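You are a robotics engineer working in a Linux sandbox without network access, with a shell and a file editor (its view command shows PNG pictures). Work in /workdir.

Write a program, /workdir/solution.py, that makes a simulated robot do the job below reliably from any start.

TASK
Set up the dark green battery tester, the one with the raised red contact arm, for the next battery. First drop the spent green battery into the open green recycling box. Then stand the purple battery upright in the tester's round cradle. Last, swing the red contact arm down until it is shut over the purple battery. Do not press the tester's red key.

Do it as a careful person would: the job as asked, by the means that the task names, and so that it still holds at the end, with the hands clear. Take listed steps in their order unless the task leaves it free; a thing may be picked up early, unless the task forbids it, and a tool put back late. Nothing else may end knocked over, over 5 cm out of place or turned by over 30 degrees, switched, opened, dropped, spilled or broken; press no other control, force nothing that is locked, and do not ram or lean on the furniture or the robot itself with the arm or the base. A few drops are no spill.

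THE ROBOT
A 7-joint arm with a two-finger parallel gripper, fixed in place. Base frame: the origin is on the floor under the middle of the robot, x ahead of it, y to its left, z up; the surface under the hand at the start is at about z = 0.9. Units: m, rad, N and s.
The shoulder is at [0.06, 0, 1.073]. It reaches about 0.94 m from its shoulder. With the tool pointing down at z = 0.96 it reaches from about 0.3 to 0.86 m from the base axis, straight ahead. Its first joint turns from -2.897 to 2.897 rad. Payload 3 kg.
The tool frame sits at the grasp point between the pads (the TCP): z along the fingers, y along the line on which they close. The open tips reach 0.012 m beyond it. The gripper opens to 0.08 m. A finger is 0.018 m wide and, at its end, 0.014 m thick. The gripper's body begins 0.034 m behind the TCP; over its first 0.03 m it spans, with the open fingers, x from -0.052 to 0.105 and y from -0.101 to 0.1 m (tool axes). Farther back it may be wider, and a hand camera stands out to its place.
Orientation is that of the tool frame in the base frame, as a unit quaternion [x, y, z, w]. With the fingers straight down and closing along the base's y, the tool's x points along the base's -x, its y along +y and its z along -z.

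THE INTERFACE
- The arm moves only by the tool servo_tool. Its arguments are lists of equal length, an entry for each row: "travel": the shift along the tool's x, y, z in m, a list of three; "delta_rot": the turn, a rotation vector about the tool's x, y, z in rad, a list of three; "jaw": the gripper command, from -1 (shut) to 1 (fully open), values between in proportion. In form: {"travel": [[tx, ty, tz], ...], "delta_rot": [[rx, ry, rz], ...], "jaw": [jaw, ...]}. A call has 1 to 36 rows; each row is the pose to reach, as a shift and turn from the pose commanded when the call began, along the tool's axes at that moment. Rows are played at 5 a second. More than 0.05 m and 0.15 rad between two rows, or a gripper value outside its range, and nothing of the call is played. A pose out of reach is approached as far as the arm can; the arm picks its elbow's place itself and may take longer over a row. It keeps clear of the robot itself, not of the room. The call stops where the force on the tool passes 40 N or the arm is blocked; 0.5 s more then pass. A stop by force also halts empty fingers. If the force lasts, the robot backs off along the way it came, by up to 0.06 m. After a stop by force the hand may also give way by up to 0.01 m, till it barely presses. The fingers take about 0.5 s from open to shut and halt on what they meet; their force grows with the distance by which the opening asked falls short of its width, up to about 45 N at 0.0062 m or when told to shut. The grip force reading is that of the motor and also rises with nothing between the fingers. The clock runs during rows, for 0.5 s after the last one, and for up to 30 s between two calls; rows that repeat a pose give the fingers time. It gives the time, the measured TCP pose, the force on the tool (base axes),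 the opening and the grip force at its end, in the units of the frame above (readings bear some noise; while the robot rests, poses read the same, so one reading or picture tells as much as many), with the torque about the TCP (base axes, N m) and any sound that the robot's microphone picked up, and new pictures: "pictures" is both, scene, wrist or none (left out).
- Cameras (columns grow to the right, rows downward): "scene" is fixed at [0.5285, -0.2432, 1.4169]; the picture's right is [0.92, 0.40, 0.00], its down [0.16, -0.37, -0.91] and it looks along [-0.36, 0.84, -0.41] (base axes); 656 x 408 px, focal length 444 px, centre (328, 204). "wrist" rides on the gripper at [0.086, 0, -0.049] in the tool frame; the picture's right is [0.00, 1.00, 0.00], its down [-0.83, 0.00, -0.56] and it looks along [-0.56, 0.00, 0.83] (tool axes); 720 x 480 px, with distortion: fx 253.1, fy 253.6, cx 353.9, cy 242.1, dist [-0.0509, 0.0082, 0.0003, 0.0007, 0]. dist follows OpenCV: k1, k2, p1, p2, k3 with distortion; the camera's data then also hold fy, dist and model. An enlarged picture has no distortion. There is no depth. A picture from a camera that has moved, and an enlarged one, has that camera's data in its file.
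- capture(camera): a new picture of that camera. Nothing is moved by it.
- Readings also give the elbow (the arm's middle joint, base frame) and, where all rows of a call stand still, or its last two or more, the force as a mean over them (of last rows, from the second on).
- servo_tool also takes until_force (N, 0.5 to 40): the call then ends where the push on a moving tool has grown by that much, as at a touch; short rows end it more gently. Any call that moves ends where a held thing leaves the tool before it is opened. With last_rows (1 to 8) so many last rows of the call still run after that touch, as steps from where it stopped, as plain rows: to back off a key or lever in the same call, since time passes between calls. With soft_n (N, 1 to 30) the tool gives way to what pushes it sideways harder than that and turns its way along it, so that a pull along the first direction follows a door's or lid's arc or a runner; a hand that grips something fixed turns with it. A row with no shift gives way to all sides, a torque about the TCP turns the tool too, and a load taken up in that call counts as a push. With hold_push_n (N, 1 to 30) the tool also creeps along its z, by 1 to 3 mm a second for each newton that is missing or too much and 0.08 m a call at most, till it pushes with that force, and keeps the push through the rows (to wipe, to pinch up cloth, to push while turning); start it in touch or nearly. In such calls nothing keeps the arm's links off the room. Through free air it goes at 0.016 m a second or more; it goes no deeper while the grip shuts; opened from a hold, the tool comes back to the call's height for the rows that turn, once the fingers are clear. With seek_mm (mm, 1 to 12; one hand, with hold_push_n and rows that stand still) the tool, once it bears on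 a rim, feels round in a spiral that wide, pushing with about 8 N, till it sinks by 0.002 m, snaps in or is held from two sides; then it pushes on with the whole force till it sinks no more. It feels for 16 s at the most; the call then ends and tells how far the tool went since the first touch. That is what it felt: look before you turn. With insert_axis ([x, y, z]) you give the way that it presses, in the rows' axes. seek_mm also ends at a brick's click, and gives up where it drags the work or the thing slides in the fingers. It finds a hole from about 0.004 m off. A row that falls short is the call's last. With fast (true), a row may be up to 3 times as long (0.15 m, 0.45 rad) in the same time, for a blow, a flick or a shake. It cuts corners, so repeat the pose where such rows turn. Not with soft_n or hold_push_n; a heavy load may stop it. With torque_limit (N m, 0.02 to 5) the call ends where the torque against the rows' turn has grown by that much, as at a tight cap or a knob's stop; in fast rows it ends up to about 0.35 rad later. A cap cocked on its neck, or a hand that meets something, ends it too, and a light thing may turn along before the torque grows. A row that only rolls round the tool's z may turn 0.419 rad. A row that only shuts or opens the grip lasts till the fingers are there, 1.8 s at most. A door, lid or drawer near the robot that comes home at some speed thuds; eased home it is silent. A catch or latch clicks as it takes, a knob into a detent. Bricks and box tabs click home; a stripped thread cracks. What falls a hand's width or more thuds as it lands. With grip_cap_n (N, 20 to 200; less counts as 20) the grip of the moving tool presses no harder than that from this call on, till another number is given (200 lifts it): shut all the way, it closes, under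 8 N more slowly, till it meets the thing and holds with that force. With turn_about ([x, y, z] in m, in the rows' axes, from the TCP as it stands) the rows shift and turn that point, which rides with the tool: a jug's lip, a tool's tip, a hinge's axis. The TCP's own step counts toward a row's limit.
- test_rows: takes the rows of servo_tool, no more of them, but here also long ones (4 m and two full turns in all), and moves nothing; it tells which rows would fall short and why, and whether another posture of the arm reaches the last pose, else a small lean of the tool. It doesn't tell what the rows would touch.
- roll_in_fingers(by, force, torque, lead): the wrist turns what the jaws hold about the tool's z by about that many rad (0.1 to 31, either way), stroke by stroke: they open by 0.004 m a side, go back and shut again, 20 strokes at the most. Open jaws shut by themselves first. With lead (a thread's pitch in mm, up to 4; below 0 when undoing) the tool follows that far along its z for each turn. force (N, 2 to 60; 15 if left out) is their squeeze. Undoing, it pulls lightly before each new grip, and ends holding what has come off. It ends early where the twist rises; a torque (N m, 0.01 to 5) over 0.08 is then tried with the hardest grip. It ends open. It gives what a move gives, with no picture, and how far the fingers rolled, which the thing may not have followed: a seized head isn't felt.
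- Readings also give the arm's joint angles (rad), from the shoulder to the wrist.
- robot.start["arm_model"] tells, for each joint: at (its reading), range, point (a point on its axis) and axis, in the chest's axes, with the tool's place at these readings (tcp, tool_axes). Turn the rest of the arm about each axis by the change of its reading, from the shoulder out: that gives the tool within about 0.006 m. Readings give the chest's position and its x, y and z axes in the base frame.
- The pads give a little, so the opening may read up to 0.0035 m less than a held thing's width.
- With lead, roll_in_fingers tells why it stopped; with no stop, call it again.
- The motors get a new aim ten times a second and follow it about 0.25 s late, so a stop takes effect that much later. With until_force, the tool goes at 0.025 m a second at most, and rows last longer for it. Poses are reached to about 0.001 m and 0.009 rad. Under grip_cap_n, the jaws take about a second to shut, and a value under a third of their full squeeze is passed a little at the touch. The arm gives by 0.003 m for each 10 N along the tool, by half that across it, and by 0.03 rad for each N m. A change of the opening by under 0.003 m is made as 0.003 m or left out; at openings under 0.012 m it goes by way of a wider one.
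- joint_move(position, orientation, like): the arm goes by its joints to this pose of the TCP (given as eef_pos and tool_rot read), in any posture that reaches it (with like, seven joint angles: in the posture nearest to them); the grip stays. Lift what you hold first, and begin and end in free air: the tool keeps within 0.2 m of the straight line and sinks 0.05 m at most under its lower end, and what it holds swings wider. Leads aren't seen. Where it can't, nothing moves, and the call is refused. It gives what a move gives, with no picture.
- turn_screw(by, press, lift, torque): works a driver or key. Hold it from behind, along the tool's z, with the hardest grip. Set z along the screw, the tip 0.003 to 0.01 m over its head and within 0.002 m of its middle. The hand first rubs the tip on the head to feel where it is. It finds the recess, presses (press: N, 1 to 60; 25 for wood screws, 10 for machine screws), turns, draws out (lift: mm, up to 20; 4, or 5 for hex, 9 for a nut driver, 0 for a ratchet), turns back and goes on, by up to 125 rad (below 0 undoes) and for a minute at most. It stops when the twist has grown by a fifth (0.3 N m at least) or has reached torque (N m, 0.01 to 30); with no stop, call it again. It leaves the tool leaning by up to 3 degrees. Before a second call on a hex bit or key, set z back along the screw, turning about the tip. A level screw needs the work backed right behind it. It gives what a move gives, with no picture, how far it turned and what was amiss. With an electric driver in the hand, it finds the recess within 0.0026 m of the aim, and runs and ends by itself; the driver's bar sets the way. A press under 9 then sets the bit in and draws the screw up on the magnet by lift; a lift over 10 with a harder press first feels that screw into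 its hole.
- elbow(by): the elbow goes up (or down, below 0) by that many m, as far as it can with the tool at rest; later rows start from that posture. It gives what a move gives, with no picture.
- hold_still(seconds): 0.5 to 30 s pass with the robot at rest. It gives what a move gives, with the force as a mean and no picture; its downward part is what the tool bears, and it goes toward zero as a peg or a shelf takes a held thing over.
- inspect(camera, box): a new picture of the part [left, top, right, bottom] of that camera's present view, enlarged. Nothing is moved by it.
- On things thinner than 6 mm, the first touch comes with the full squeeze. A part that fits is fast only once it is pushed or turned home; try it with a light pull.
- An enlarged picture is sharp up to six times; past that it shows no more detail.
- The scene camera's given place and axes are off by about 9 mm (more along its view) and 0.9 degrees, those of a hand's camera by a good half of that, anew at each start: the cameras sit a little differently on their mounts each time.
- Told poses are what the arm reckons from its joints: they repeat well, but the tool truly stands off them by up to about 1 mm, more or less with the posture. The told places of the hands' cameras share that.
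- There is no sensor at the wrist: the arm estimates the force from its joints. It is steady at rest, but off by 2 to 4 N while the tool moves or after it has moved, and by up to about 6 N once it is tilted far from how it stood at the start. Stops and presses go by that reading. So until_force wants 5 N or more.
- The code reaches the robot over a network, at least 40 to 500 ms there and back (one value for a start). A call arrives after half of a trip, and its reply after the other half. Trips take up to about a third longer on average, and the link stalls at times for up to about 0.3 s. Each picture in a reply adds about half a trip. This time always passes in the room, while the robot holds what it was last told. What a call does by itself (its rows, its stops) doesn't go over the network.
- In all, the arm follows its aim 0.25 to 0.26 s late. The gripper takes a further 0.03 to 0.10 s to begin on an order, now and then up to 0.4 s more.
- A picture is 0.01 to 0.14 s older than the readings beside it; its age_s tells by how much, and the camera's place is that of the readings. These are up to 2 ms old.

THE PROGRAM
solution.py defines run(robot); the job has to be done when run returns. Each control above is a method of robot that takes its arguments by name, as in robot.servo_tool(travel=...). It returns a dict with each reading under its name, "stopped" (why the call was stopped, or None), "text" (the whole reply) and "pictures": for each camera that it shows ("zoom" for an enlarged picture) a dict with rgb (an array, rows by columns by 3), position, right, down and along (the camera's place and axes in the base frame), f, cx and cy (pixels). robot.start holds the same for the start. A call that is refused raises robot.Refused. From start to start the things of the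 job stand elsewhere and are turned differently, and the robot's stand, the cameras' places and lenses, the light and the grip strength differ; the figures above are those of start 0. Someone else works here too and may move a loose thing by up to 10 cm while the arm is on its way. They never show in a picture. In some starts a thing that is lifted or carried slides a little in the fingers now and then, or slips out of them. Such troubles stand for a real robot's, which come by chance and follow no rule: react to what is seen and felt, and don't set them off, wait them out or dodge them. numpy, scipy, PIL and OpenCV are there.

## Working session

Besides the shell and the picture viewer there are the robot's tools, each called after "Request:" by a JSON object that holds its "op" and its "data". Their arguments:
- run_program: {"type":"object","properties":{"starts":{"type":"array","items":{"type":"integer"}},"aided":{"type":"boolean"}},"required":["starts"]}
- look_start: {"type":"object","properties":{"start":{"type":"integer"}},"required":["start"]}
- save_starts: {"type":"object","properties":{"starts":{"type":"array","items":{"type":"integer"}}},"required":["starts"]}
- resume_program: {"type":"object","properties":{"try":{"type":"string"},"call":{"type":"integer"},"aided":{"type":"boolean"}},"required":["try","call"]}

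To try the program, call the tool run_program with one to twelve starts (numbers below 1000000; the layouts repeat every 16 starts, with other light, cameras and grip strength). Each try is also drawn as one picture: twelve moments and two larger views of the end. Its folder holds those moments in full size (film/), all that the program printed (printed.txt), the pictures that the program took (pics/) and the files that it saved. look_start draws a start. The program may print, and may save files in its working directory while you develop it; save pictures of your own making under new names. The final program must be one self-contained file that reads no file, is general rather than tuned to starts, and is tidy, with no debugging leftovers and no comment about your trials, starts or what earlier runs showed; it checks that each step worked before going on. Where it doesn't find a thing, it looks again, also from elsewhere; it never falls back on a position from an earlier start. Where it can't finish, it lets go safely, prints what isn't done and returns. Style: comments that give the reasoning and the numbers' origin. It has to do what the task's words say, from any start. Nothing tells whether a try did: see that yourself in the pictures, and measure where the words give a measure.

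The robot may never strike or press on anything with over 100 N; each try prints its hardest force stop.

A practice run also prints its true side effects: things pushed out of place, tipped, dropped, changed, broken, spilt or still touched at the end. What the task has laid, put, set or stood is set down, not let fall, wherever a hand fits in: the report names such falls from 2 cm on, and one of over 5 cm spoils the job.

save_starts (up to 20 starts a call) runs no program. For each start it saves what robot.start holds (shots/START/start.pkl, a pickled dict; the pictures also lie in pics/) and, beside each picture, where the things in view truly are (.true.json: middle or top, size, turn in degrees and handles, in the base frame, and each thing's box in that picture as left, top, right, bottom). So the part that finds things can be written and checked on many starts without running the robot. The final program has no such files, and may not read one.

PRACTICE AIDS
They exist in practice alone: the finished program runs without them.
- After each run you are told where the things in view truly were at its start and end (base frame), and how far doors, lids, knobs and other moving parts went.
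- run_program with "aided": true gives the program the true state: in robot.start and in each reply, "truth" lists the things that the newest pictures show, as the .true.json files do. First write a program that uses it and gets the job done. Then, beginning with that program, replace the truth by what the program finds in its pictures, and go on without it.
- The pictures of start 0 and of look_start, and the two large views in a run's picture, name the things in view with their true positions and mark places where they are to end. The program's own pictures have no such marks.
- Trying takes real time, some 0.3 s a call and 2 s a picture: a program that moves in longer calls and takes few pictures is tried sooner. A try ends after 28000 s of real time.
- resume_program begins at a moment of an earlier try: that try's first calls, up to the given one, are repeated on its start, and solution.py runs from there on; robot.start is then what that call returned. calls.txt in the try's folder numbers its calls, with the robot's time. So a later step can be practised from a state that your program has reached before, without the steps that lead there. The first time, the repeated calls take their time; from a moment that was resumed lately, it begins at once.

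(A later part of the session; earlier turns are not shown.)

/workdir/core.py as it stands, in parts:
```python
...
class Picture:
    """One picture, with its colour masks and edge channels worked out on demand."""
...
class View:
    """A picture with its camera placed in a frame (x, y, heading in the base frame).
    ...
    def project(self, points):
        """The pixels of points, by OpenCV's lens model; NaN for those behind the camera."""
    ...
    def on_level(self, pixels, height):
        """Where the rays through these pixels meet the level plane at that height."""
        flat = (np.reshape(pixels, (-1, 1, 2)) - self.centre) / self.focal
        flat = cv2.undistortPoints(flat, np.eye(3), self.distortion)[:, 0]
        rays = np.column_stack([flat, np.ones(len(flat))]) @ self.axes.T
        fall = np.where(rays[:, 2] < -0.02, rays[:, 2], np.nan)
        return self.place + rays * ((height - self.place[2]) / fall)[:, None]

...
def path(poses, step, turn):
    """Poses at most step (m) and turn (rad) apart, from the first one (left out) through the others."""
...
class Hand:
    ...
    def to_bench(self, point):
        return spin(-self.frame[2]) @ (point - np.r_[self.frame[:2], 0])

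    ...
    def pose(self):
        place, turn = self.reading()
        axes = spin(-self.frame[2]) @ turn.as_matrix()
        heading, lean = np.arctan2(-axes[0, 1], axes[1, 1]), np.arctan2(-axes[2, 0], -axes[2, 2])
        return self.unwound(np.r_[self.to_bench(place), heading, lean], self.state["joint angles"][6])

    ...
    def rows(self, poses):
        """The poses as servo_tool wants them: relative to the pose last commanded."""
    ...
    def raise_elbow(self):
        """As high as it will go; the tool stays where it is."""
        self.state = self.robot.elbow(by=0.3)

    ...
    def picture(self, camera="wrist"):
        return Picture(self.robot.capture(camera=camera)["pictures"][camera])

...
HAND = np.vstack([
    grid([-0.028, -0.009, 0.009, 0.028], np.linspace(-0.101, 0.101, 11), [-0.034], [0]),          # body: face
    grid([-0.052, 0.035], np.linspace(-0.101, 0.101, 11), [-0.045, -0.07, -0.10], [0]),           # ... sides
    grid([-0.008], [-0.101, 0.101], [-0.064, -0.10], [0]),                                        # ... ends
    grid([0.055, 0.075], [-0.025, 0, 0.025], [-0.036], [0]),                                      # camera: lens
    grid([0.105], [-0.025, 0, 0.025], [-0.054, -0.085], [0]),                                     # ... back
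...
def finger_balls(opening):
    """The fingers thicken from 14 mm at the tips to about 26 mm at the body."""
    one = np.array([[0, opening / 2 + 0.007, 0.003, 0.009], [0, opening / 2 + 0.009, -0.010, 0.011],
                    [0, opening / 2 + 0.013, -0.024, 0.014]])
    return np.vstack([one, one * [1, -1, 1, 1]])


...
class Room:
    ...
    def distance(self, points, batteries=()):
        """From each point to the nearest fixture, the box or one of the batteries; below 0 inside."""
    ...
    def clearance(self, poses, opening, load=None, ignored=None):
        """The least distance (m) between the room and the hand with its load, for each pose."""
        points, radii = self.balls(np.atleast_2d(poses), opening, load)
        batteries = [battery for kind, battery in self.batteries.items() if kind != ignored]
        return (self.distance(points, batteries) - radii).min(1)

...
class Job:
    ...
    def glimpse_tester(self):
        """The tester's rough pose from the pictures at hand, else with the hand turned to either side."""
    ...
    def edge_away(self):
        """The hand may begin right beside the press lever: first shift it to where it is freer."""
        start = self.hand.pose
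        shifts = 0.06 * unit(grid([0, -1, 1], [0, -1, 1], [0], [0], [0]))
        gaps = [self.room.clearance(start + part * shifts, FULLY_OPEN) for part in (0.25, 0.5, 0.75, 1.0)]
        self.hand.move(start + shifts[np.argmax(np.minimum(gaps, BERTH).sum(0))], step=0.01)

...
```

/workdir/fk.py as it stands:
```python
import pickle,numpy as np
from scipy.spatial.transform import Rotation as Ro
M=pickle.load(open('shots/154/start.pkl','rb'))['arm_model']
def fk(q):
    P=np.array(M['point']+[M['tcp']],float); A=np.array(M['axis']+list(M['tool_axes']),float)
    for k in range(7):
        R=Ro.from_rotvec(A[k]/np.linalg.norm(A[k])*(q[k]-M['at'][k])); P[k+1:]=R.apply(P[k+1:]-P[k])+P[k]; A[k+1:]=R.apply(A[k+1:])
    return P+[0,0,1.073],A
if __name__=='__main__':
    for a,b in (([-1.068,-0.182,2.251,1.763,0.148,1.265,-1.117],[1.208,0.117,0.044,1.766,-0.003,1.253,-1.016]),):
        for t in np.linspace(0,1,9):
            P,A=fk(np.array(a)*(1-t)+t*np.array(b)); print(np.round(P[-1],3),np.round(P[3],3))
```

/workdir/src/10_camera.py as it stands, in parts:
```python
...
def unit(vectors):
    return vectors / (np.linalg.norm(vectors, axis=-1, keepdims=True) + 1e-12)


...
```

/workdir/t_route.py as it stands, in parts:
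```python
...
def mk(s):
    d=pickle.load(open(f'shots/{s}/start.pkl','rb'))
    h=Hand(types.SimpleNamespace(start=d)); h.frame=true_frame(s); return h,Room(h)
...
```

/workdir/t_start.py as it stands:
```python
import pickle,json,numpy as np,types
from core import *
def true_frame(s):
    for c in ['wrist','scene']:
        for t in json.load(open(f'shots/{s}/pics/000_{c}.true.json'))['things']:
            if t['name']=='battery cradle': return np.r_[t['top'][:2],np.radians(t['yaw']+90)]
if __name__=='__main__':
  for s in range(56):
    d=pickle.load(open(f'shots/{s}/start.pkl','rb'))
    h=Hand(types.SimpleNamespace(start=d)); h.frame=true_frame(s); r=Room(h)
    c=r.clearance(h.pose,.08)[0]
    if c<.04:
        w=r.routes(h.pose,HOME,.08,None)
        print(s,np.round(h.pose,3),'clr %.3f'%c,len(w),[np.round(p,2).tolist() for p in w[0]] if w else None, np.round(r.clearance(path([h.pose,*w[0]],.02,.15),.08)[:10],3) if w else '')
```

View /workdir/v/a.png

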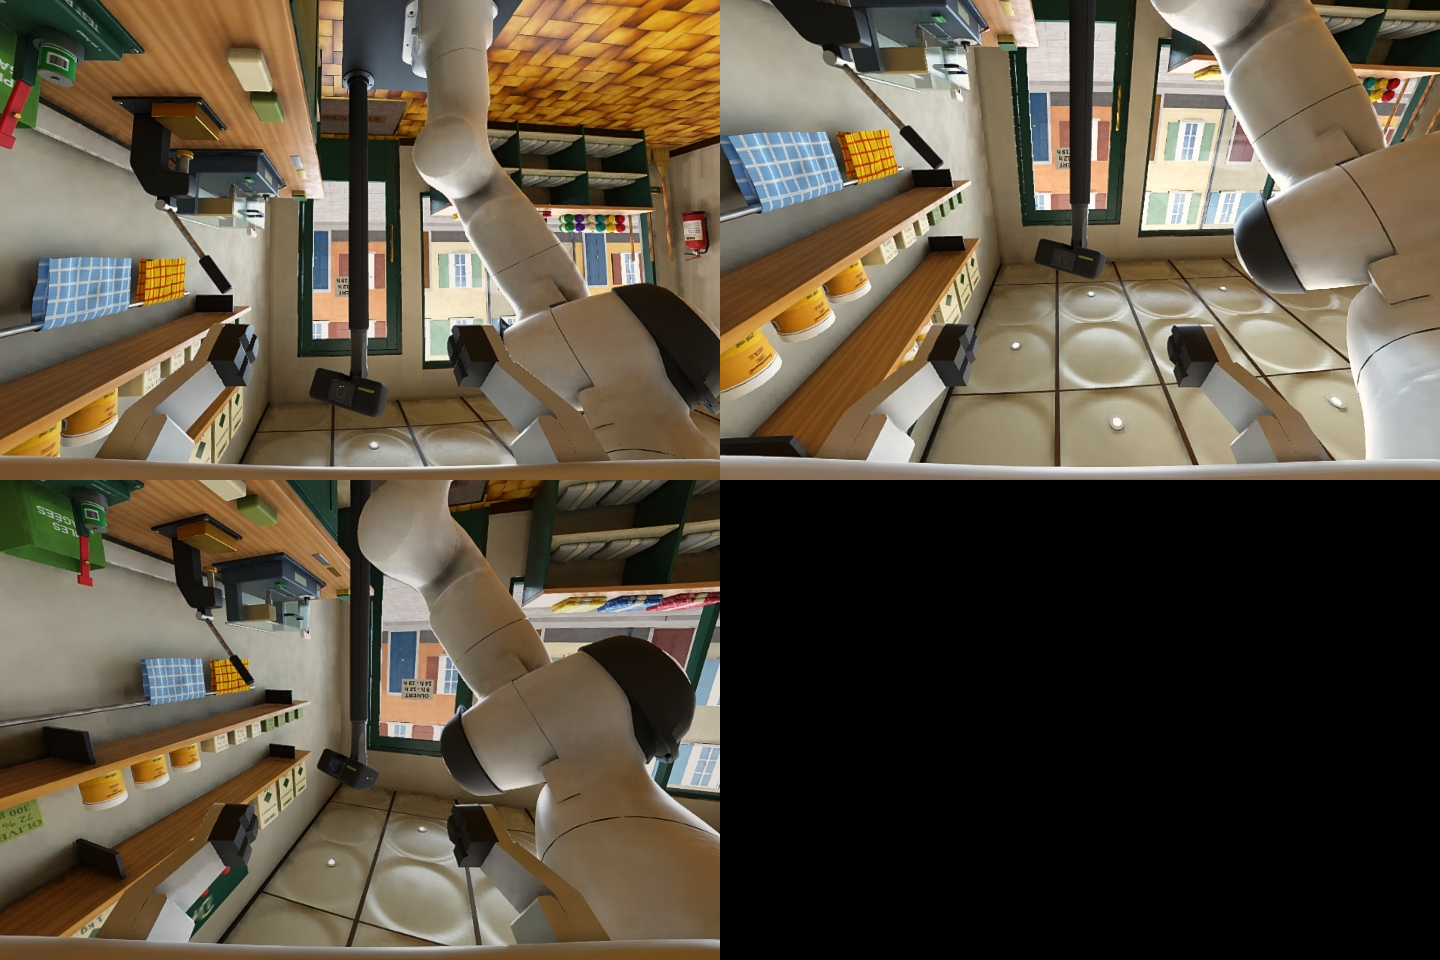

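```bash
cd /workdir; python3 - <<'E'
import pickle,numpy as np,cv2
from core import *
from scipy.optimize import least_squares
D=pickle.load(open('runs/034_start26/mast.pkl','rb'))
V=[View(Picture(d)) for d in D]
def tri(px):
    r=least_squares(lambda x: np.concatenate([V[k].project(x)-np.array(p) for k,p in px.items()]),[-.1,.2,1.4]); return np.round(r.x,3),np.round(r.fun,1)
print('head',tri({0:(350,392),1:(351,259),2:(349,288)}))
print('neck',tri({0:(359,329),1:(360,204),2:(359,240)}))
print([v.place for v in V])
print('foot',V[0].on_level(np.array([358.,78]),0.74))
E
```

```text
head (array([-0.143,  0.195,  1.562]), array([ 0.2, -0.1, -0.1, -1.2, -0.4,  1.4]))
neck (array([-0.165,  0.171,  1.417]), array([ 0.3,  0.5, -0.2, -1. , -0.1,  0.6]))
[array([0.4915, 0.2258, 1.2428]), array([0.4635, 0.2233, 1.2438]), array([ 0.5235, -0.0228,  1.2576])]
foot [[-0.15537177  0.17059487  0.74      ]]
```

```bash
cd /workdir; python3 - <<'E'
from fk import *
np.set_printoptions(precision=3,suppress=True,linewidth=160)
for s in (3018,3034,42,154,362,122,7,13,20):
    d=pickle.load(open(f'shots/{s}/start.pkl','rb'))
    P,A=fk(d['joint angles'])
    e,w=P[3],P[4]
    t=np.linspace(0,1,100)[:,None]; L=e+(w-e)*t
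    k=np.argmin(np.linalg.norm(L[:,:2]-[-.16,.172],axis=1))
    print(s,'q',np.array(d['joint angles']),'elbow',e,'wrist',w,'nearest',L[k],'%.3f'%np.linalg.norm(L[k,:2]-[-.16,.172]),'head %.3f'%np.linalg.norm(L-[-.143,.195,1.562],axis=1).min())
E
for r in 023 024 027 028 029; do echo == $r; cat runs/${r}_start3018/printed.txt | cut -c1-330 | head -24; done
```

```text
3018 q [ 0.942 -0.675  0.857  2.047  0.492  1.576  1.679] elbow [-0.082 -0.089  1.353] wrist [-0.162  0.288  1.428] nearest [-0.138  0.178  1.406] 0.022 head 0.149
3034 q [ 1.588  0.086  0.344  1.405 -0.03   1.656  1.929] elbow [0.03  0.104 1.381] wrist [-0.099  0.457  1.496] nearest [-0.014  0.225  1.421] 0.155 head 0.185
42 q [1.892 0.047 0.002 1.625 0.    1.47  1.892] elbow [0.029 0.092 1.385] wrist [-0.095  0.462  1.428] nearest [-0.013  0.219  1.4  ] 0.154 head 0.206
154 q [ 0.688  0.867  2.135  1.562 -0.785  1.997 -3.643] elbow [0.18  0.189 1.311] wrist [-0.078  0.396  1.523] nearest [-0.018  0.348  1.474] 0.226 head 0.211
362 q [ 0.953  1.367  2.456  1.744 -1.082  2.361 -3.281] elbow [0.189 0.272 1.2  ] wrist [-0.04   0.378  1.5  ] nearest [-0.04   0.378  1.5  ] 0.238 head 0.219
122 q [ 1.368 -0.56   0.358  2.196  0.19   1.482  1.658] elbow [ 0.011 -0.094  1.382] wrist [-0.038  0.293  1.427] nearest [-0.025  0.191  1.415] 0.136 head 0.185
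7 q [ 0.735 -0.398  0.749  1.817  0.267  1.62   1.456] elbow [-0.027 -0.003  1.388] wrist [-0.006  0.376  1.487] nearest [-0.018  0.166  1.432] 0.142 head 0.175
13 q [ 0.81  -0.312  0.733  1.855  0.208  1.524  1.508] elbow [-0.007  0.01   1.393] wrist [0.001 0.398 1.455] nearest [-0.004  0.171  1.418] 0.156 head 0.197
20 q [ 1.491 -0.058  0.246  1.51   0.014  1.688  1.737] elbow [0.045 0.063 1.393] wrist [-0.018  0.429  1.52 ] nearest [0.021 0.204 1.442] 0.183 head 0.195
== 023
Stopped: the tester could not be measured.
Not done: find the tester; drop the green battery into the box; stand the purple battery in the cradle; shut the contact arm.
== 024
start [-0.17  0.38  1.22] [ 0.94 -0.68  0.86  2.05  0.49  1.58  1.68] [-0.08 -0.09  1.35] None
edge [-0.17  0.32  1.22] [ 0.13 -1.65  0.63  2.05  1.1   2.42  1.05] [-0.26  0.01  1.11] None
would fall short: row 2, 3, 4 (row 2: the arm would meet the robot's body; short by 0.113 m and 0.401 rad; another posture of the arm reaches the last pose)
elbow [-0.17  0.32  1.22] [ 0.13 -1.65  0.63  2.05  1.1   2.42  1.05] [-0.26  0.01  1.11] None
False
home [-0.17  0.32  1.22] [ 0.13 -1.65  0.63  2.05  1.1   2.42  1.05] [-0.26  0.01  1.11] None
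== 027
[-0.253  0.335  1.221 -1.569 -0.   ]
0 0.02 -12 row 2, 3, 4, 5, 6, 7 ((row 2: the arm would meet the robot's body; sho | -12 row 6, 7, 8, 9, 10, 11(row 6: the arm would meet the robot's body; sho
0 0  -3 row 2, 3, 4, 5, 6, 7 ((row 2: the arm would meet the robot's body; sho |  -3 row 5, 6, 7, 8, 9, 10,(row 5: the arm would meet the robot's body; sho
0 -0.025  15 row 2, 3, 4, 5, 6, 7 ((row 2: the arm would meet the robot's body; sho |  15 row 5, 6, 7, 8, 9, 10,(row 5: the arm would meet the robot's body; sho
-0.05 0.02  -5 row 2, 3, 4, 5, 6, 7 ((row 2: the arm would meet the robot's body; sho |  -5 row 6, 7, 8, 9, 10, 11(row 6: the arm would meet the robot's body; sho
-0.05 0   6 row 2, 3, 4, 5, 6, 7 ((row 2: the arm would meet the robot's body; sho |   6 row 6, 7, 8, 9, 10, 11(row 6: the arm would meet the robot's body; sho
-0.05 -0.025  25 row 2, 3, 4, 5, 6, 7 ((row 2: the arm would meet the robot's body; sho |  25 row 7, 8, 9, 10, 11, 1(row 7: the arm would meet the robot's body; sho
-0.1 0.02   8 row 2, 3, 4, 5, 6, 7 ((row 2: the arm would meet the robot's body; sho |   8 row 8, 9, 10, 11, 12, (row 8: the arm would meet the robot's body; sho
-0.1 0  23 row 2, 3, 4, 5, 6, 7 ((row 2: the arm would meet the robot's body; sho |  23 row 8, 9, 10, 11, 12, (row 8: the arm would meet the robot's body; sho
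-0.1 -0.025  24 row 2, 3, 4, 5, 6, 7 ((row 2: the arm would meet the robot's body; sho |  24 row 9, 10, 11, 12, 13,(row 9: the arm would meet the robot's body; sho
-0.15 0.02   8 row 3, 4, 5, 6, 7, 8 ((row 3: the arm would meet the robot's body; sho |   8 row 10, 11, 12, 13, 14(row 10: the arm would meet the robot's body; sh
-0.15 0  23 row 2, 3, 4, 5, 6, 7 ((row 2: the arm would meet the robot's body; sho |  23 row 10, 11, 12, 13, 14(row 10: the arm would meet the robot's body; sh
-0.15 -0.025  24 row 3, 4, 5, 6, 7, 8 ((row 3: the arm would meet the robot's body; sho |  24 row 11, 12, 13, 14, 15(row 11: the arm would meet the robot's body; sh
turn 0 0  25 row 6, 7, 8, 9 (row 6:(row 6: the arm would meet the robot's body; sho
turn 0 -0.025  29 row 6, 7, 8, 9 (row 6:(row 6: the arm would meet the robot's body; sho
turn -3.14 0 -16 row 4, 5, 6, 7, 8, 9, (row 4: joint 2, 7 at its end (1 is at the shoul
turn -3.14 -0.025   7 row 4, 5, 6, 7, 8, 9, (row 4: joint 2, 7 at its end (1 is at the shoul
== 028
1.4 2 row 1, 2 (row 1: the a(row 1: the arm would meet the robot's body; short by 0.076 m and 0.0 rad;  | 5 row 1, 2, 3, 4, 5 (row(row 1: the arm would meet the robot's body; short by 0.076 m and 0.0 rad; 
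1.5 2 row 1, 2 (row 1: the a(row 1: the arm would meet the robot's body; short by 0.125 m and 0.0 rad;  | 5 row 1, 2, 3, 4, 5 (row(row 1: the arm would meet the robot's body; short by 0.125 m and 0.0 rad; 
1.6 3 row 1, 2, 3 (row 1: th(row 1: the arm would meet the robot's body; short by 0.112 m and 0.0 rad;  | 6 row 1, 2, 3, 4, 5, 6 ((row 1: the arm would meet the robot's body; short by 0.112 m and 0.0 rad; 
1.7 4 row 1, 2, 3, 4 (row 1:(row 1: the arm would meet the robot's body; short by 0.09 m and 0.0 rad; n | 7 row 1, 2, 3, 4, 5, 6, (row 1: the arm would meet the robot's body; short by 0.09 m and 0.0 rad; n
back 0.4 1.25 13 row 1, 2, 3, 4, 5, 6, (row 1: the arm would meet the robot's body; short by 0.132 m and 0.297 rad
back 0.4 1.4 13 row 1, 2, 3, 4, 5, 6, (row 1: the arm would meet the robot's body; short by 0.238 m and 0.384 rad
back 0.45 1.25 13 row 1, 2, 3, 4, 5, 6, (row 1: the arm would meet the robot's body; short by 0.135 m and 0.297 rad
back 0.45 1.4 13 row 1, 2, 3, 4, 5, 6, (row 1: the arm would meet the robot's body; short by 0.241 m and 0.384 rad
refused it found no way there; nothing moved
refused it found no way there; nothing moved
refused it found no way there; nothing moved
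refused it found no way there; nothing moved
== 029cat: runs/029_start3018/printed.txt: No such file or directory
```

```bash
cd /workdir; python3 - <<'E'
import pickle,numpy as np,cv2
ims=[]
for s in (3018,3034):
    d=pickle.load(open(f'shots/{s}/start.pkl','rb'))
    w=d['pictures']['wrist']['rgb']; c=d['pictures']['scene']['rgb']; print(d['pictures']['scene']['position'])
    ims.append(np.hstack([w,cv2.resize(c,(720,480))]))
cv2.imwrite('v/a.png',np.vstack(ims)[...,::-1])
E
```

```text
[0.9392 0.4521 1.4804]
[ 0.5454 -0.1282  1.4914]
```

View /workdir/v/a.png

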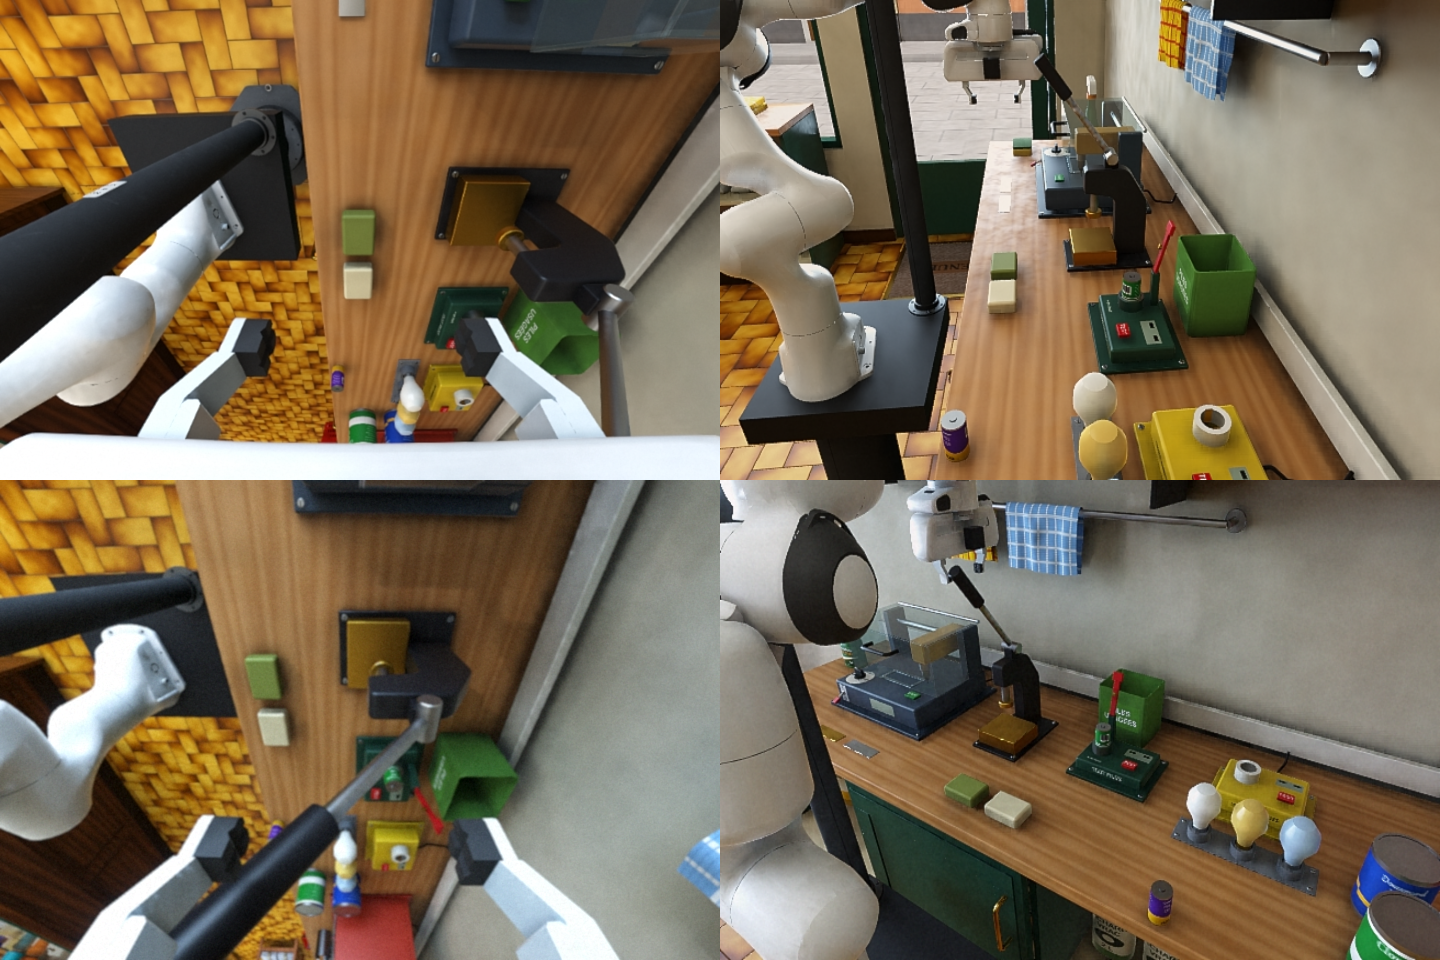

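```bash
cd /workdir; python3 - <<'E'
import pickle,numpy as np,cv2
from core import *
from scipy.optimize import least_squares
d=pickle.load(open('shots/3018/start.pkl','rb'))
V=[View(Picture(d['pictures'][k])) for k in ('wrist','scene')]
r=least_squares(lambda x: np.r_[V[0].project(x)-[258,130],V[1].project(x)-[191.3,258.4]],[-.1,.2,.75]); print(r.x,r.fun)
d=pickle.load(open('shots/3034/start.pkl','rb'))
print(View(Picture(d['pictures']['wrist'])).on_level(np.array([185.,106]),r.x[2]))
E
cat runs/029_start3018/log.txt 2>/dev/null | head; ls runs/029_start3018
```

```text
[-0.16626428  0.18926691  0.74511907] [ 0.53719241 -0.09872509 -0.74510348 -0.19809915]
[[-0.16275045  0.17877435  0.74511907]]
pics
```

```bash
cd /workdir; cp core.py solution.py; cat >> solution.py <<'E'

def run(robot):
    np.set_printoptions(precision=3, suppress=True, linewidth=200)
    j = Job(robot); h = j.hand
    h.frame = j.glimpse_tester()
    def t(name, *ps, step=.04):
        ps = [np.array(p, float) for p in ps]
        s = h.pose
        R = path([s, *ps], step, .5)
        r = robot.test_rows(**h.rows(R))['text']
        print(name, 'gap %.3f' % j.room.clearance(path([s, *ps], .01, .1), .08).min(), len(R), r[:170].replace('would fall short', '').replace("the arm would meet the robot's body", 'BODY'))
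    def suite():
        s = h.pose; print(s, h.state['joint angles'], h.state['elbow'])
        for z in (1.33, 1.35, 1.37, 1.40):
            up = np.r_[s[:2], z, s[3:]]
            t('up %.2f' % z, up)
            t('  over', up, up + [0, -.2, 0, 0, 0])
            t('  over,turn', up, up + [0, -.2, 0, .8, 0])
        t('right', s + [0, -.1, 0, 0, 0])
        t('front', s + [-.1, 0, 0, 0, 0])
        t('back', s + [.06, 0, 0, 0, 0])
    suite()
    j.edge_away()
    suite()
    h.raise_elbow(); print('elbow up', h.state['joint angles'], h.state['elbow'])
    suite()
E
```

```text
(no output)
```

Request:
{"op": "run_program", "data": {"starts": [3034], "aided": true}}

```text
start 3034: the program ran to its end; ended at 5 s after 47 calls; force stops 0; side effects: none; picture: runs/035_start3034/film.png
truly, at the start (base frame, m): battery middle [0.16, 0.618, 0.965], turned -90.0 degrees; battery recycling box middle [0.157, 0.77, 0.965], turned -2.0 degrees; battery middle [0.418, 0.326, 0.93], turned 58.0 degrees; battery cradle top [0.16, 0.618, 0.935], turned 0.0 degrees; battery tester contact arm middle [0.16, 0.674, 1.052], turned to 105.0 degrees (shut 0.0, open 105.0); soap press lever middle [-0.08, 0.54, 1.217], turned to -0.0 degrees (shut 0.0, open 55.0); soap press ram middle [-0.08, 0.578, 1.051], slid to 0.0 (shut 0.0, open 0.037); duster middle [-0.117, 0.809, 1.309], its own corners [[-0.225, 0.802, 1.238], [-0.016, 0.799, 1.242], [-0.016, 0.817, 1.24], [-0.223, 0.82, 1.242]], 13% lying open; soap press punch middle [-0.08, 0.578, 1.001], slid to -0.0 (shut 0.0, open 0.01); engraver head middle [-0.35, 0.639, 1.067], slid to 0.1 (shut -0.05, open 0.105); engraver quill middle [-0.35, 0.578, 1.014], slid to -0.0 (shut 0.0, open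 0.006); duster middle [-0.378, 0.809, 1.309], its own corners [[-0.484, 0.801, 1.233], [-0.28, 0.799, 1.247], [-0.279, 0.818, 1.237], [-0.485, 0.812, 1.249]], 13% lying open; engraver start key middle [-0.34, 0.518, 0.977], slid to -0.0 (shut 0.0, open 0.003); engraver guard middle [-0.45, 0.605, 1.071], turned to -0.0 degrees (shut 0.0, open 95.0); soap bar middle [-0.033, 0.378, 0.913], turned 0.0 degrees
truly, at the end (base frame, m): battery middle [0.16, 0.618, 0.965], turned -90.0 degrees; battery recycling box middle [0.157, 0.77, 0.965], turned -2.0 degrees; battery middle [0.418, 0.326, 0.93], turned 58.0 degrees; battery cradle top [0.16, 0.618, 0.935], turned 0.0 degrees; battery tester contact arm middle [0.16, 0.674, 1.052], turned to 105.0 degrees (shut 0.0, open 105.0); soap press lever middle [-0.08, 0.54, 1.217], turned to -0.0 degrees (shut 0.0, open 55.0); soap press ram middle [-0.08, 0.578, 1.051], slid to 0.0 (shut 0.0, open 0.037); duster middle [-0.117, 0.809, 1.309], its own corners [[-0.225, 0.802, 1.238], [-0.016, 0.799, 1.242], [-0.016, 0.817, 1.24], [-0.223, 0.82, 1.242]], 13% lying open; engraver head middle [-0.35, 0.639, 1.067], slid to 0.1 (shut -0.05, open 0.105); soap press punch middle [-0.08, 0.578, 1.001], slid to -0.0 (shut 0.0, open 0.01); engraver quill middle [-0.35, 0.578, 1.014], slid to -0.0 (shut 0.0, open 0.006); duster middle [-0.378, 0.809, 1.309], its own corners [[-0.484, 0.801, 1.233], [-0.28, 0.799, 1.247], [-0.279, 0.818, 1.237], [-0.485, 0.812, 1.249]], 13% lying open; engraver guard middle [-0.45, 0.605, 1.071], turned to -0.0 degrees (shut 0.0, open 95.0); engraver start key middle [-0.34, 0.518, 0.977], slid to -0.0 (shut 0.0, open 0.003); soap bar middle [-0.033, 0.378, 0.913], turned 0.0 degrees
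truly, parts that move: battery tester contact arm turns from 0 (shut) to 105 (open) degrees: 105 at the start, 105 to 105 on the way, 105 at the end; soap press lever turns from 0 (shut) to 55 (open) degrees: -0 at the start, -0 to -0 on the way, -0 at the end; soap press ram slides from 0 (shut) to 37 (open) mm: 0 at the start, 0 to 0 on the way, 0 at the end; soap press punch slides from 0 (shut) to 10 (open) mm: -0 at the start, -0 to -0 on the way, -0 at the end; engraver head slides from -50 (shut) to 105 (open) mm: 100 at the start, 100 to 100 on the way, 100 at the end; engraver quill slides from 0 (shut) to 6 (open) mm: -0 at the start, -0 to -0 on the way, -0 at the end; engraver start key slides from 0 (shut) to 3 (open) mm: -0 at the start, -0 to -0 on the way, -0 at the end; engraver guard turns from 0 (shut) to 95 (open) degrees: -0 at the start, -0 to -0 on the way, -0 at the end
ck gap 0.000 2 every row is in reach
[-0.077  0.339  1.29  -1.566 -0.   ] [1.658, 0.178, 0.401, 1.292, -0.072, 1.686, 2.047] [0.016, 0.128, 1.37]
up 1.33 gap 0.041 2 every row is in reach
  over gap 0.001 7 every row is in reach
  over,turn gap 0.003 7 every row is in reach
up 1.35 gap 0.023 2 every row is in reach
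  over gap 0.018 7 every row is in reach
  over,turn gap 0.019 7 every row is in reach
up 1.37 gap 0.011 3 every row is in reach
  over gap 0.011 8 every row is in reach
  over,turn gap -0.000 8 every row is in reach
up 1.40 gap 0.011 3 : row 3 (row 3: joint 7 at its end (1 is at the shoulder); short by 0.022 m and 0.0 rad; no clear posture reaches the last pose from here)
  over gap 0.011 8 : row 3, 4 (row 3: joint 7 at its end (1 is at the shoulder); short by 0.022 m and 0.0 rad; another posture of the arm reaches the last pose)
  over,turn gap -0.001 8 : row 3, 4 (row 3: joint 7 at its end (1 is at the shoulder); short by 0.022 m and 0.0 rad; another posture of the arm reaches the last pose)
right gap -0.023 3 every row is in reach
front gap 0.036 3 : row 1, 2, 3 (row 1: BODY; short by 0.028 m and 0.0 rad; another posture of the arm reaches the last pose)
back gap 0.000 2 every row is in reach
elbow up [1.658, 0.178, 0.401, 1.292, -0.07, 1.686, 2.046] [0.017, 0.127, 1.3711]
[-0.077  0.339  1.29  -1.566 -0.   ] [1.658, 0.178, 0.401, 1.292, -0.07, 1.686, 2.046] [0.017, 0.127, 1.3711]
up 1.33 gap 0.041 2 every row is in reach
  over gap 0.001 7 every row is in reach
  over,turn gap 0.003 7 every row is in reach
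up 1.35 gap 0.023 2 every row is in reach
  over gap 0.018 7 every row is in reach
  over,turn gap 0.019 7 every row is in reach
up 1.37 gap 0.011 3 every row is in reach
  over gap 0.011 8 every row is in reach
  over,turn gap -0.000 8 every row is in reach
up 1.40 gap 0.011 3 : row 3 (row 3: joint 7 at its end (1 is at the shoulder); short by 0.022 m and 0.0 rad; no clear posture reaches the last pose from here)
  over gap 0.011 8 : row 3, 4 (row 3: joint 7 at its end (1 is at the shoulder); short by 0.022 m and 0.0 rad; another posture of the arm reaches the last pose)
  over,turn gap -0.001 8 : row 3, 4 (row 3: joint 7 at its end (1 is at the shoulder); short by 0.022 m and 0.0 rad; another posture of the arm reaches the last pose)
right gap -0.023 3 every row is in reach
front gap 0.035 3 : row 1, 2, 3 (row 1: BODY; short by 0.028 m and 0.0 rad; another posture of the arm reaches the last pose)
back gap 0.000 2 every row is in reach
```

Request:
{"op": "save_starts", "data": {"starts": [378,394,410,426,442,458,474,490,506,522,538,554,570,586,602,618,634,650,666,682]}}

```text
shots/378: start.pkl, pics/000_scene.true.json, pics/000_wrist.true.json
shots/394: start.pkl, pics/000_scene.true.json, pics/000_wrist.true.json
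shots/410: start.pkl, pics/000_scene.true.json, pics/000_wrist.true.json
shots/426: start.pkl, pics/000_scene.true.json, pics/000_wrist.true.json
shots/442: start.pkl, pics/000_scene.true.json, pics/000_wrist.true.json
shots/458: start.pkl, pics/000_scene.true.json, pics/000_wrist.true.json
shots/474: start.pkl, pics/000_scene.true.json, pics/000_wrist.true.json
shots/490: start.pkl, pics/000_scene.true.json, pics/000_wrist.true.json
shots/506: start.pkl, pics/000_scene.true.json, pics/000_wrist.true.json
shots/522: start.pkl, pics/000_scene.true.json, pics/000_wrist.true.json
shots/538: start.pkl, pics/000_scene.true.json, pics/000_wrist.true.json
shots/554: start.pkl, pics/000_scene.true.json, pics/000_wrist.true.json
shots/570: start.pkl, pics/000_scene.true.json, pics/000_wrist.true.json
shots/586: start.pkl, pics/000_scene.true.json, pics/000_wrist.true.json
shots/602: start.pkl, pics/000_scene.true.json, pics/000_wrist.true.json
shots/618: start.pkl, pics/000_scene.true.json, pics/000_wrist.true.json
shots/634: start.pkl, pics/000_scene.true.json, pics/000_wrist.true.json
shots/650: start.pkl, pics/000_scene.true.json, pics/000_wrist.true.json
shots/666: start.pkl, pics/000_scene.true.json, pics/000_wrist.true.json
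shots/682: start.pkl, pics/000_scene.true.json, pics/000_wrist.true.json
```

Request:
{"op": "save_starts", "data": {"starts": [698,714,730,746,762,778,794,810,826,842,858,874,890,906,922,938,954,970,986,1018]}}

```text
shots/698: start.pkl, pics/000_scene.true.json, pics/000_wrist.true.json
shots/714: start.pkl, pics/000_scene.true.json, pics/000_wrist.true.json
shots/730: start.pkl, pics/000_scene.true.json, pics/000_wrist.true.json
shots/746: start.pkl, pics/000_scene.true.json, pics/000_wrist.true.json
shots/762: start.pkl, pics/000_scene.true.json, pics/000_wrist.true.json
shots/778: start.pkl, pics/000_scene.true.json, pics/000_wrist.true.json
shots/794: start.pkl, pics/000_scene.true.json, pics/000_wrist.true.json
shots/810: start.pkl, pics/000_scene.true.json, pics/000_wrist.true.json
shots/826: start.pkl, pics/000_scene.true.json, pics/000_wrist.true.json
shots/842: start.pkl, pics/000_scene.true.json, pics/000_wrist.true.json
shots/858: start.pkl, pics/000_scene.true.json, pics/000_wrist.true.json
shots/874: start.pkl, pics/000_scene.true.json, pics/000_wrist.true.json
shots/890: start.pkl, pics/000_scene.true.json, pics/000_wrist.true.json
shots/906: start.pkl, pics/000_scene.true.json, pics/000_wrist.true.json
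shots/922: start.pkl, pics/000_scene.true.json, pics/000_wrist.true.json
shots/938: start.pkl, pics/000_scene.true.json, pics/000_wrist.true.json
shots/954: start.pkl, pics/000_scene.true.json, pics/000_wrist.true.json
shots/970: start.pkl, pics/000_scene.true.json, pics/000_wrist.true.json
shots/986: start.pkl, pics/000_scene.true.json, pics/000_wrist.true.json
shots/1018: start.pkl, pics/000_scene.true.json, pics/000_wrist.true.json
```

Request:
{"op": "save_starts", "data": {"starts": [1034,1050,1066,1082,1098,1114,1130,1146,1162,1178,1194,1210,1226,1242,1258,1274,1290,1306,1322,1338]}}

```text
shots/1034: start.pkl, pics/000_scene.true.json, pics/000_wrist.true.json
shots/1050: start.pkl, pics/000_scene.true.json, pics/000_wrist.true.json
shots/1066: start.pkl, pics/000_scene.true.json, pics/000_wrist.true.json
shots/1082: start.pkl, pics/000_scene.true.json, pics/000_wrist.true.json
shots/1098: start.pkl, pics/000_scene.true.json, pics/000_wrist.true.json
shots/1114: start.pkl, pics/000_scene.true.json, pics/000_wrist.true.json
shots/1130: start.pkl, pics/000_scene.true.json, pics/000_wrist.true.json
shots/1146: start.pkl, pics/000_scene.true.json, pics/000_wrist.true.json
shots/1162: start.pkl, pics/000_scene.true.json, pics/000_wrist.true.json
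shots/1178: start.pkl, pics/000_scene.true.json, pics/000_wrist.true.json
shots/1194: start.pkl, pics/000_scene.true.json, pics/000_wrist.true.json
shots/1210: start.pkl, pics/000_scene.true.json, pics/000_wrist.true.json
shots/1226: start.pkl, pics/000_scene.true.json, pics/000_wrist.true.json
shots/1242: start.pkl, pics/000_scene.true.json, pics/000_wrist.true.json
shots/1258: start.pkl, pics/000_scene.true.json, pics/000_wrist.true.json
shots/1274: start.pkl, pics/000_scene.true.json, pics/000_wrist.true.json
shots/1290: start.pkl, pics/000_scene.true.json, pics/000_wrist.true.json
shots/1306: start.pkl, pics/000_scene.true.json, pics/000_wrist.true.json
shots/1322: start.pkl, pics/000_scene.true.json, pics/000_wrist.true.json
shots/1338: start.pkl, pics/000_scene.true.json, pics/000_wrist.true.json
```

```bash
cd /workdir; cat > t_s2.py <<'E'
from t_route import *
from fk import fk
import os
np.set_printoptions(precision=3,suppress=True,linewidth=200)
for s in sorted(int(x) for x in os.listdir('shots') if x.isdigit()):
    h,r=mk(s); p=h.pose
    g=r.clearance(p,.08)[0]
    P,A=fk(h.state['joint angles']); L=P[3]+(P[4]-P[3])*np.linspace(0,1,50)[:,None]
    m=np.linalg.norm(L[:,:2]-[-.16,.175],axis=1).min()
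    if p[1]>.16: print(s,s%16,p[:4],'gap %.3f'%g,'mast %.3f'%m,np.round(h.state['joint angles'],2))
E
python3 t_s2.py
```

```text
20 4 [-0.226  0.198  1.313 -0.785] gap 0.019 mast 0.183 [ 1.49 -0.06  0.25  1.51  0.01  1.69  1.74]
33 1 [-0.323  0.229  1.221 -0.783] gap 0.056 mast 0.113 [ 1.16 -0.24  0.69  1.89  0.16  1.44  1.82]
42 10 [-0.072  0.282  1.221 -1.571] gap -0.009 mast 0.153 [1.89 0.05 0.   1.62 0.   1.47 1.89]
122 10 [-0.238  0.206  1.22  -1.573] gap -0.010 mast 0.136 [ 1.37 -0.56  0.36  2.2   0.19  1.48  1.66]
154 10 [-0.18   0.314  1.316  4.71 ] gap 0.041 mast 0.224 [ 0.69  0.87  2.13  1.56 -0.78  2.   -3.64]
362 10 [-0.228  0.288  1.293  4.71 ] gap 0.009 mast 0.235 [ 0.95  1.37  2.46  1.74 -1.08  2.36 -3.28]
378 10 [-0.284  0.2    1.256 -1.569] gap 0.019 mast 0.137 [ 1.45 -0.68  0.28  2.2   0.17  1.6   1.67]
394 10 [-0.074  0.288  1.28  -1.573] gap 0.003 mast 0.146 [ 2.15  0.09 -0.27  1.42  0.02  1.63  1.89]
426 10 [-0.134  0.197  1.308 -1.573] gap 0.021 mast 0.192 [ 2.15 -0.17 -0.34  1.64 -0.06  1.66  1.82]
474 10 [-0.285  0.201  1.221 -1.571] gap 0.021 mast 0.142 [ 1.55 -0.68  0.22  2.3   0.14  1.51  1.71]
490 10 [-0.147  0.166  1.324 -1.571] gap 0.035 mast 0.193 [ 1.68 -0.2   0.03  1.64  0.    1.7   1.7 ]
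522 10 [-0.254  0.351  1.221 -1.575] gap 0.041 mast 0.020 [ 1.09 -0.61  0.81  2.05  0.43  1.54  1.79]
554 10 [-0.097  0.287  1.278 -1.571] gap 0.000 mast 0.148 [1.91 0.01 0.   1.52 0.   1.61 1.92]
634 10 [-0.24   0.313  1.221 -1.571] gap 0.004 mast 0.028 [ 0.89 -0.72  0.85  2.07  0.52  1.6   1.61]
682 10 [-0.231  0.297  1.28  -1.571] gap 0.001 mast 0.023 [ 0.65 -0.78  0.87  1.88  0.59  1.8   1.5 ]
794 10 [-0.201  0.185  1.28  -1.571] gap 0.009 mast 0.131 [ 0.99 -0.5   0.58  1.94  0.26  1.63  1.52]
810 10 [-0.073  0.289  1.278 -1.571] gap 0.000 mast 0.146 [ 2.15  0.09 -0.27  1.43  0.02  1.63  1.89]
842 10 [-0.148  0.328  1.298  4.712] gap 0.033 mast 0.239 [ 0.81  0.92  2.07  1.5  -0.88  2.01 -3.64]
890 10 [-0.25   0.342  1.272 -1.571] gap 0.031 mast 0.006 [ 0.82 -0.73  0.87  1.89  0.54  1.74  1.65]
922 10 [-0.239  0.318  1.266 -1.567] gap 0.008 mast 0.023 [ 0.83 -0.7   0.85  1.92  0.51  1.71  1.62]
954 10 [-0.131  0.172  1.268 -1.593] gap -0.009 mast 0.164 [ 0.99 -0.25  0.62  1.78  0.15  1.57  1.62]
1034 10 [-0.287  0.218  1.221 -1.571] gap 0.026 mast 0.146 [ 1.88 -0.65  0.03  2.3   0.02  1.5   1.9 ]
1210 10 [-0.287  0.218  1.221 -1.571] gap 0.026 mast 0.148 [ 1.9  -0.65  0.01  2.3   0.    1.5   1.91]
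1226 10 [-0.076  0.299  1.221 -1.569] gap -0.012 mast 0.146 [ 1.93  0.05 -0.    1.62  0.    1.47  1.92]
1274 10 [-0.229  0.346  1.267 -1.569] gap 0.035 mast 0.021 [ 0.88 -0.59  0.9   1.86  0.45  1.66  1.74]
1306 10 [-0.226  0.284  1.294  4.708] gap 0.008 mast 0.239 [ 0.94  1.37  2.46  1.74 -1.08  2.36 -3.29]
3018 10 [-0.242  0.331  1.221 -1.571] gap 0.022 mast 0.022 [ 0.94 -0.68  0.86  2.05  0.49  1.58  1.68]
3034 10 [-0.079  0.29   1.29  -1.571] gap 0.009 mast 0.154 [ 1.59  0.09  0.34  1.4  -0.03  1.66  1.93]
```

```bash
cd /workdir; cat > t_hook.py <<'E'
from t_route import *
from fk import fk
np.set_printoptions(precision=3,suppress=True,linewidth=200)
def balls(q):
    P,A=fk(q); X=A[7:].T
    B=np.vstack([HAND,finger_balls(.08)]); pts=P[7]+B[:,:3]@X.T; r=B[:,3]
    w=P[4]; e=P[3]; side=A[5]/np.linalg.norm(A[5])
    return np.vstack([pts,w]),np.r_[r,.055],P,side
def mastgap(pts,r):
    pole=np.where(pts[:,2]<1.56,np.linalg.norm(pts[:,:2]-[-.163,.178],axis=1)-.022,1)
    head=np.linalg.norm(pts-[-.143,.195,1.562],axis=1)-.065
    return (np.minimum(pole,head)-r).min()
W=[[2.2,-.3,.6,1.6,.2,1.7,1.6],[2.2,0,.6,.6,0,1.7,1.6],[.8,0,0,.6,0,1.7,.8],[.8,-.4,0,1.9,0,1.6,.8]]
for s in (522,634,682,890,922,1274,3018):
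    h,r=mk(s); q0=np.array(h.state['joint angles'])
    Q=[q0]+[np.array(w) for w in W]; print(s,q0)
    for a,b in zip(Q,Q[1:]):
        G=[];R=[];T=[]
        for t in np.linspace(0,1,13):
            pts,rad,P,side=balls(a+(b-a)*t); G.append(mastgap(pts,rad)); T.append(P[7])
            R.append((r.distance(np.array([h.to_bench(p) for p in pts])[None])[0]-rad).min())
        print('  mast',np.round(np.array(G)*1000).astype(int),'room',np.round(np.minimum(R,.999)*1000).astype(int)[:7],T[-1])
        if s!=3018: break
E
python3 t_hook.py
```

```text
522 [ 1.086 -0.614  0.812  2.054  0.431  1.539  1.787]
  mast [23 11  3  0  3 10 16 25 37 50 65 80 96] room [ 40  34  54  80 106 134 159] [-0.406  0.079  1.359]
634 [ 0.89  -0.717  0.848  2.066  0.515  1.595  1.613]
  mast [36 18  4 -5 -6 -3  3 14 27 42 59 77 96] room [  3  45  50  73 100 129 158] [-0.406  0.079  1.359]
682 [ 0.651 -0.784  0.867  1.876  0.586  1.796  1.496]
  mast [  8 -14 -30 -40 -41 -35 -23  -7  10  30  50  73  96] room [  1  38  81 113 133 206 245] [-0.406  0.079  1.359]
890 [ 0.822 -0.726  0.874  1.892  0.543  1.738  1.653]
  mast [  3 -12 -21 -25 -23 -15  -5   9  24  40  58  77  96] room [ 31  73  94 115 137 161 945] [-0.406  0.079  1.359]
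922 [ 0.826 -0.703  0.852  1.923  0.513  1.707  1.616]
  mast [ 11  -6 -19 -25 -26 -20 -10   4  20  37  56  76  96] room [  9  51  84 103 124 148 945] [-0.406  0.079  1.359]
1274 [ 0.885 -0.593  0.897  1.862  0.454  1.665  1.735]
  mast [ 21   5  -6 -11 -12  -7   2  14  28  43  60  78  96] room [ 35  70  82 100 122 146 172] [-0.406  0.079  1.359]
3018 [ 0.942 -0.675  0.857  2.047  0.492  1.576  1.679]
  mast [33 17  6  0  0  3  9 19 32 46 62 79 96] room [ 22  39  50  75 103 131 160] [-0.406  0.079  1.359]
  mast [96 93 91 90 89 89 87 82 77 73 71 67 65] room [945 945 945 945 945 945 945] [-0.359  0.149  1.68 ]
  mast [ 65  40  33  27  47  87 113 143 178 207 236 265 292] room [945 945 945 945 945 945 945] [0.37  0.319 1.68 ]
  mast [292 297 301 305 308 310 312 313 314 315 316 317 319] room [945 945 945 945 945 945 945] [0.357 0.306 1.303]
```

```bash
cd /workdir; python3 - <<'E'
import pickle,numpy as np,cv2
ims=[]
for s in (522,634,682,890,922,1274):
    d=pickle.load(open(f'shots/{s}/start.pkl','rb'))
    c=d['pictures']['scene']['rgb']; print(d['pictures']['scene']['position'])
    ims.append(cv2.resize(c,(560,348)))
cv2.imwrite('v/a.png',np.vstack([np.hstack(ims[:3]),np.hstack(ims[3:])])[...,::-1])
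E
```

```text
[ 0.6547 -0.1123  1.3688]
[0.9968 0.4313 1.2714]
[0.9674 0.4971 1.4308]
[ 0.5478 -0.1673  1.4153]
[0.8204 0.1165 1.4692]
[1.3251 0.5892 1.4378]
```

View /workdir/v/a.png

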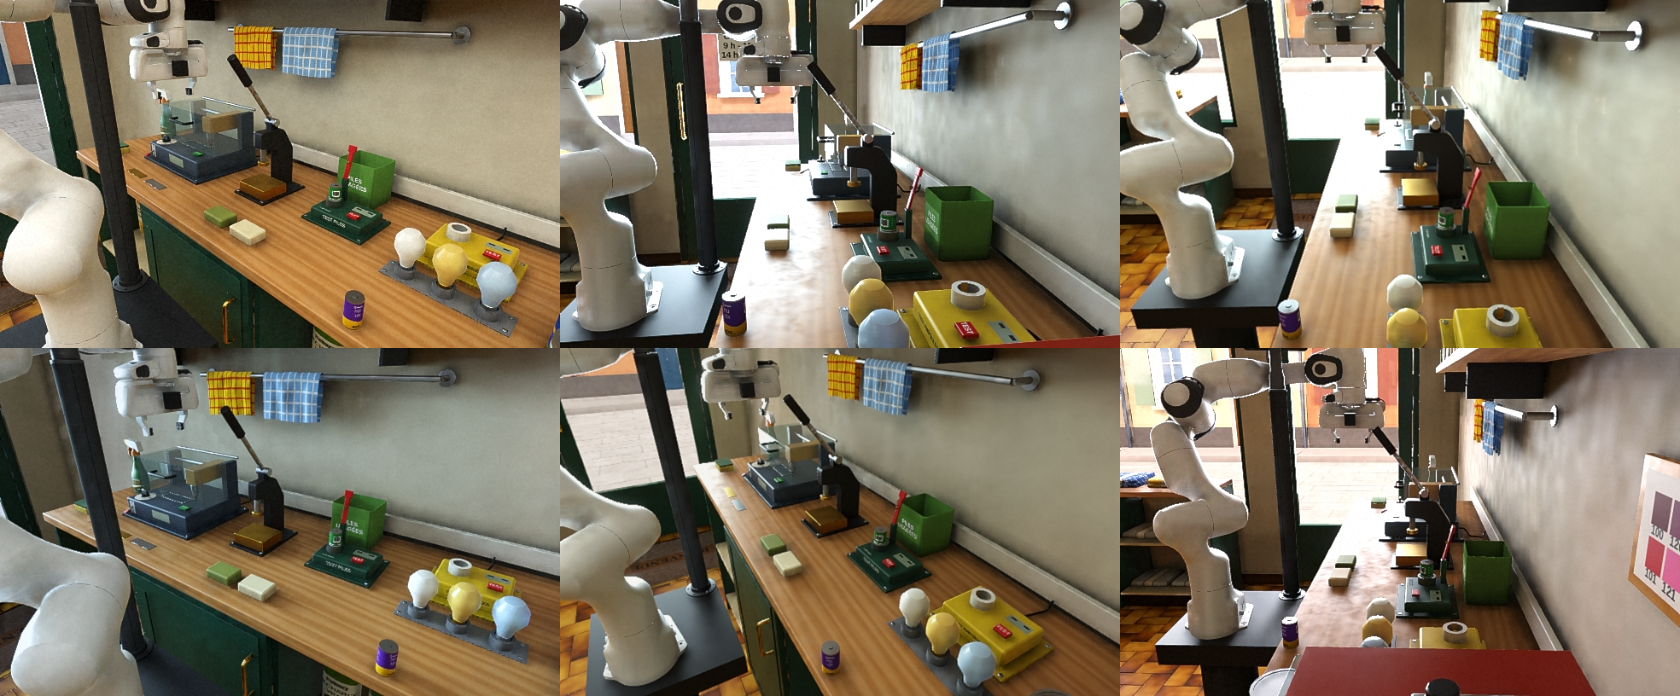

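```bash
cd /workdir; cat > t_fa.py <<'E'
import pickle,numpy as np,cv2,os
from t_route import *
from fk import fk
ims=[]
cands=[]
for s in sorted(int(x) for x in os.listdir('shots') if x.isdigit()):
    d=pickle.load(open(f'shots/{s}/start.pkl','rb')); v=View(Picture(d['pictures']['scene']))
    P,A=fk(d['joint angles']); px=v.project(P[3:5]); H,W=v.picture.rgb.shape[:2]
    if np.all(px>15) and np.all(px[:,0]<W-15):
        a=unit(P[4]-P[3]); cands.append((abs(a@unit(P[4]-v.place)),s))
print(sorted(cands)[::-1][:8])
for s in [1274]+[c[1] for c in sorted(cands)[::-1][:5]]:
    d=pickle.load(open(f'shots/{s}/start.pkl','rb')); h,r=mk(s); v=View(Picture(d['pictures']['scene']),h.frame)
    pts,rad=r.balls(h.pose[None],.08,None); pts=pts[0][-5:]
    px=v.project(pts); c=px[2].astype(int); K=4
    im=cv2.resize(d['pictures']['scene']['rgb'],None,fx=K,fy=K,interpolation=cv2.INTER_CUBIC)
    for p,q in zip(px,pts): cv2.circle(im,tuple((p*K).astype(int)),int(K*.058*v.focal[0]/((q-v.place)@v.axes[:,2])),(255,0,0),1)
    im=cv2.copyMakeBorder(im,400,400,400,400,0); x,y=c*K+400
    ims.append(cv2.resize(im[y-300:y+300,x-400:x+400],(520,390)))
cv2.imwrite('v/a.png',np.vstack([np.hstack(ims[:3]),np.hstack(ims[3:])])[...,::-1])
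E
python3 t_fa.py
```

```text
[(np.float64(0.9540142455064776), 874), (np.float64(0.858389522049565), 618), (np.float64(0.6960936460723903), 938), (np.float64(0.4845546764697519), 14), (np.float64(0.0752927294337802), 1274), (np.float64(0.0692024500794343), 122)]
```

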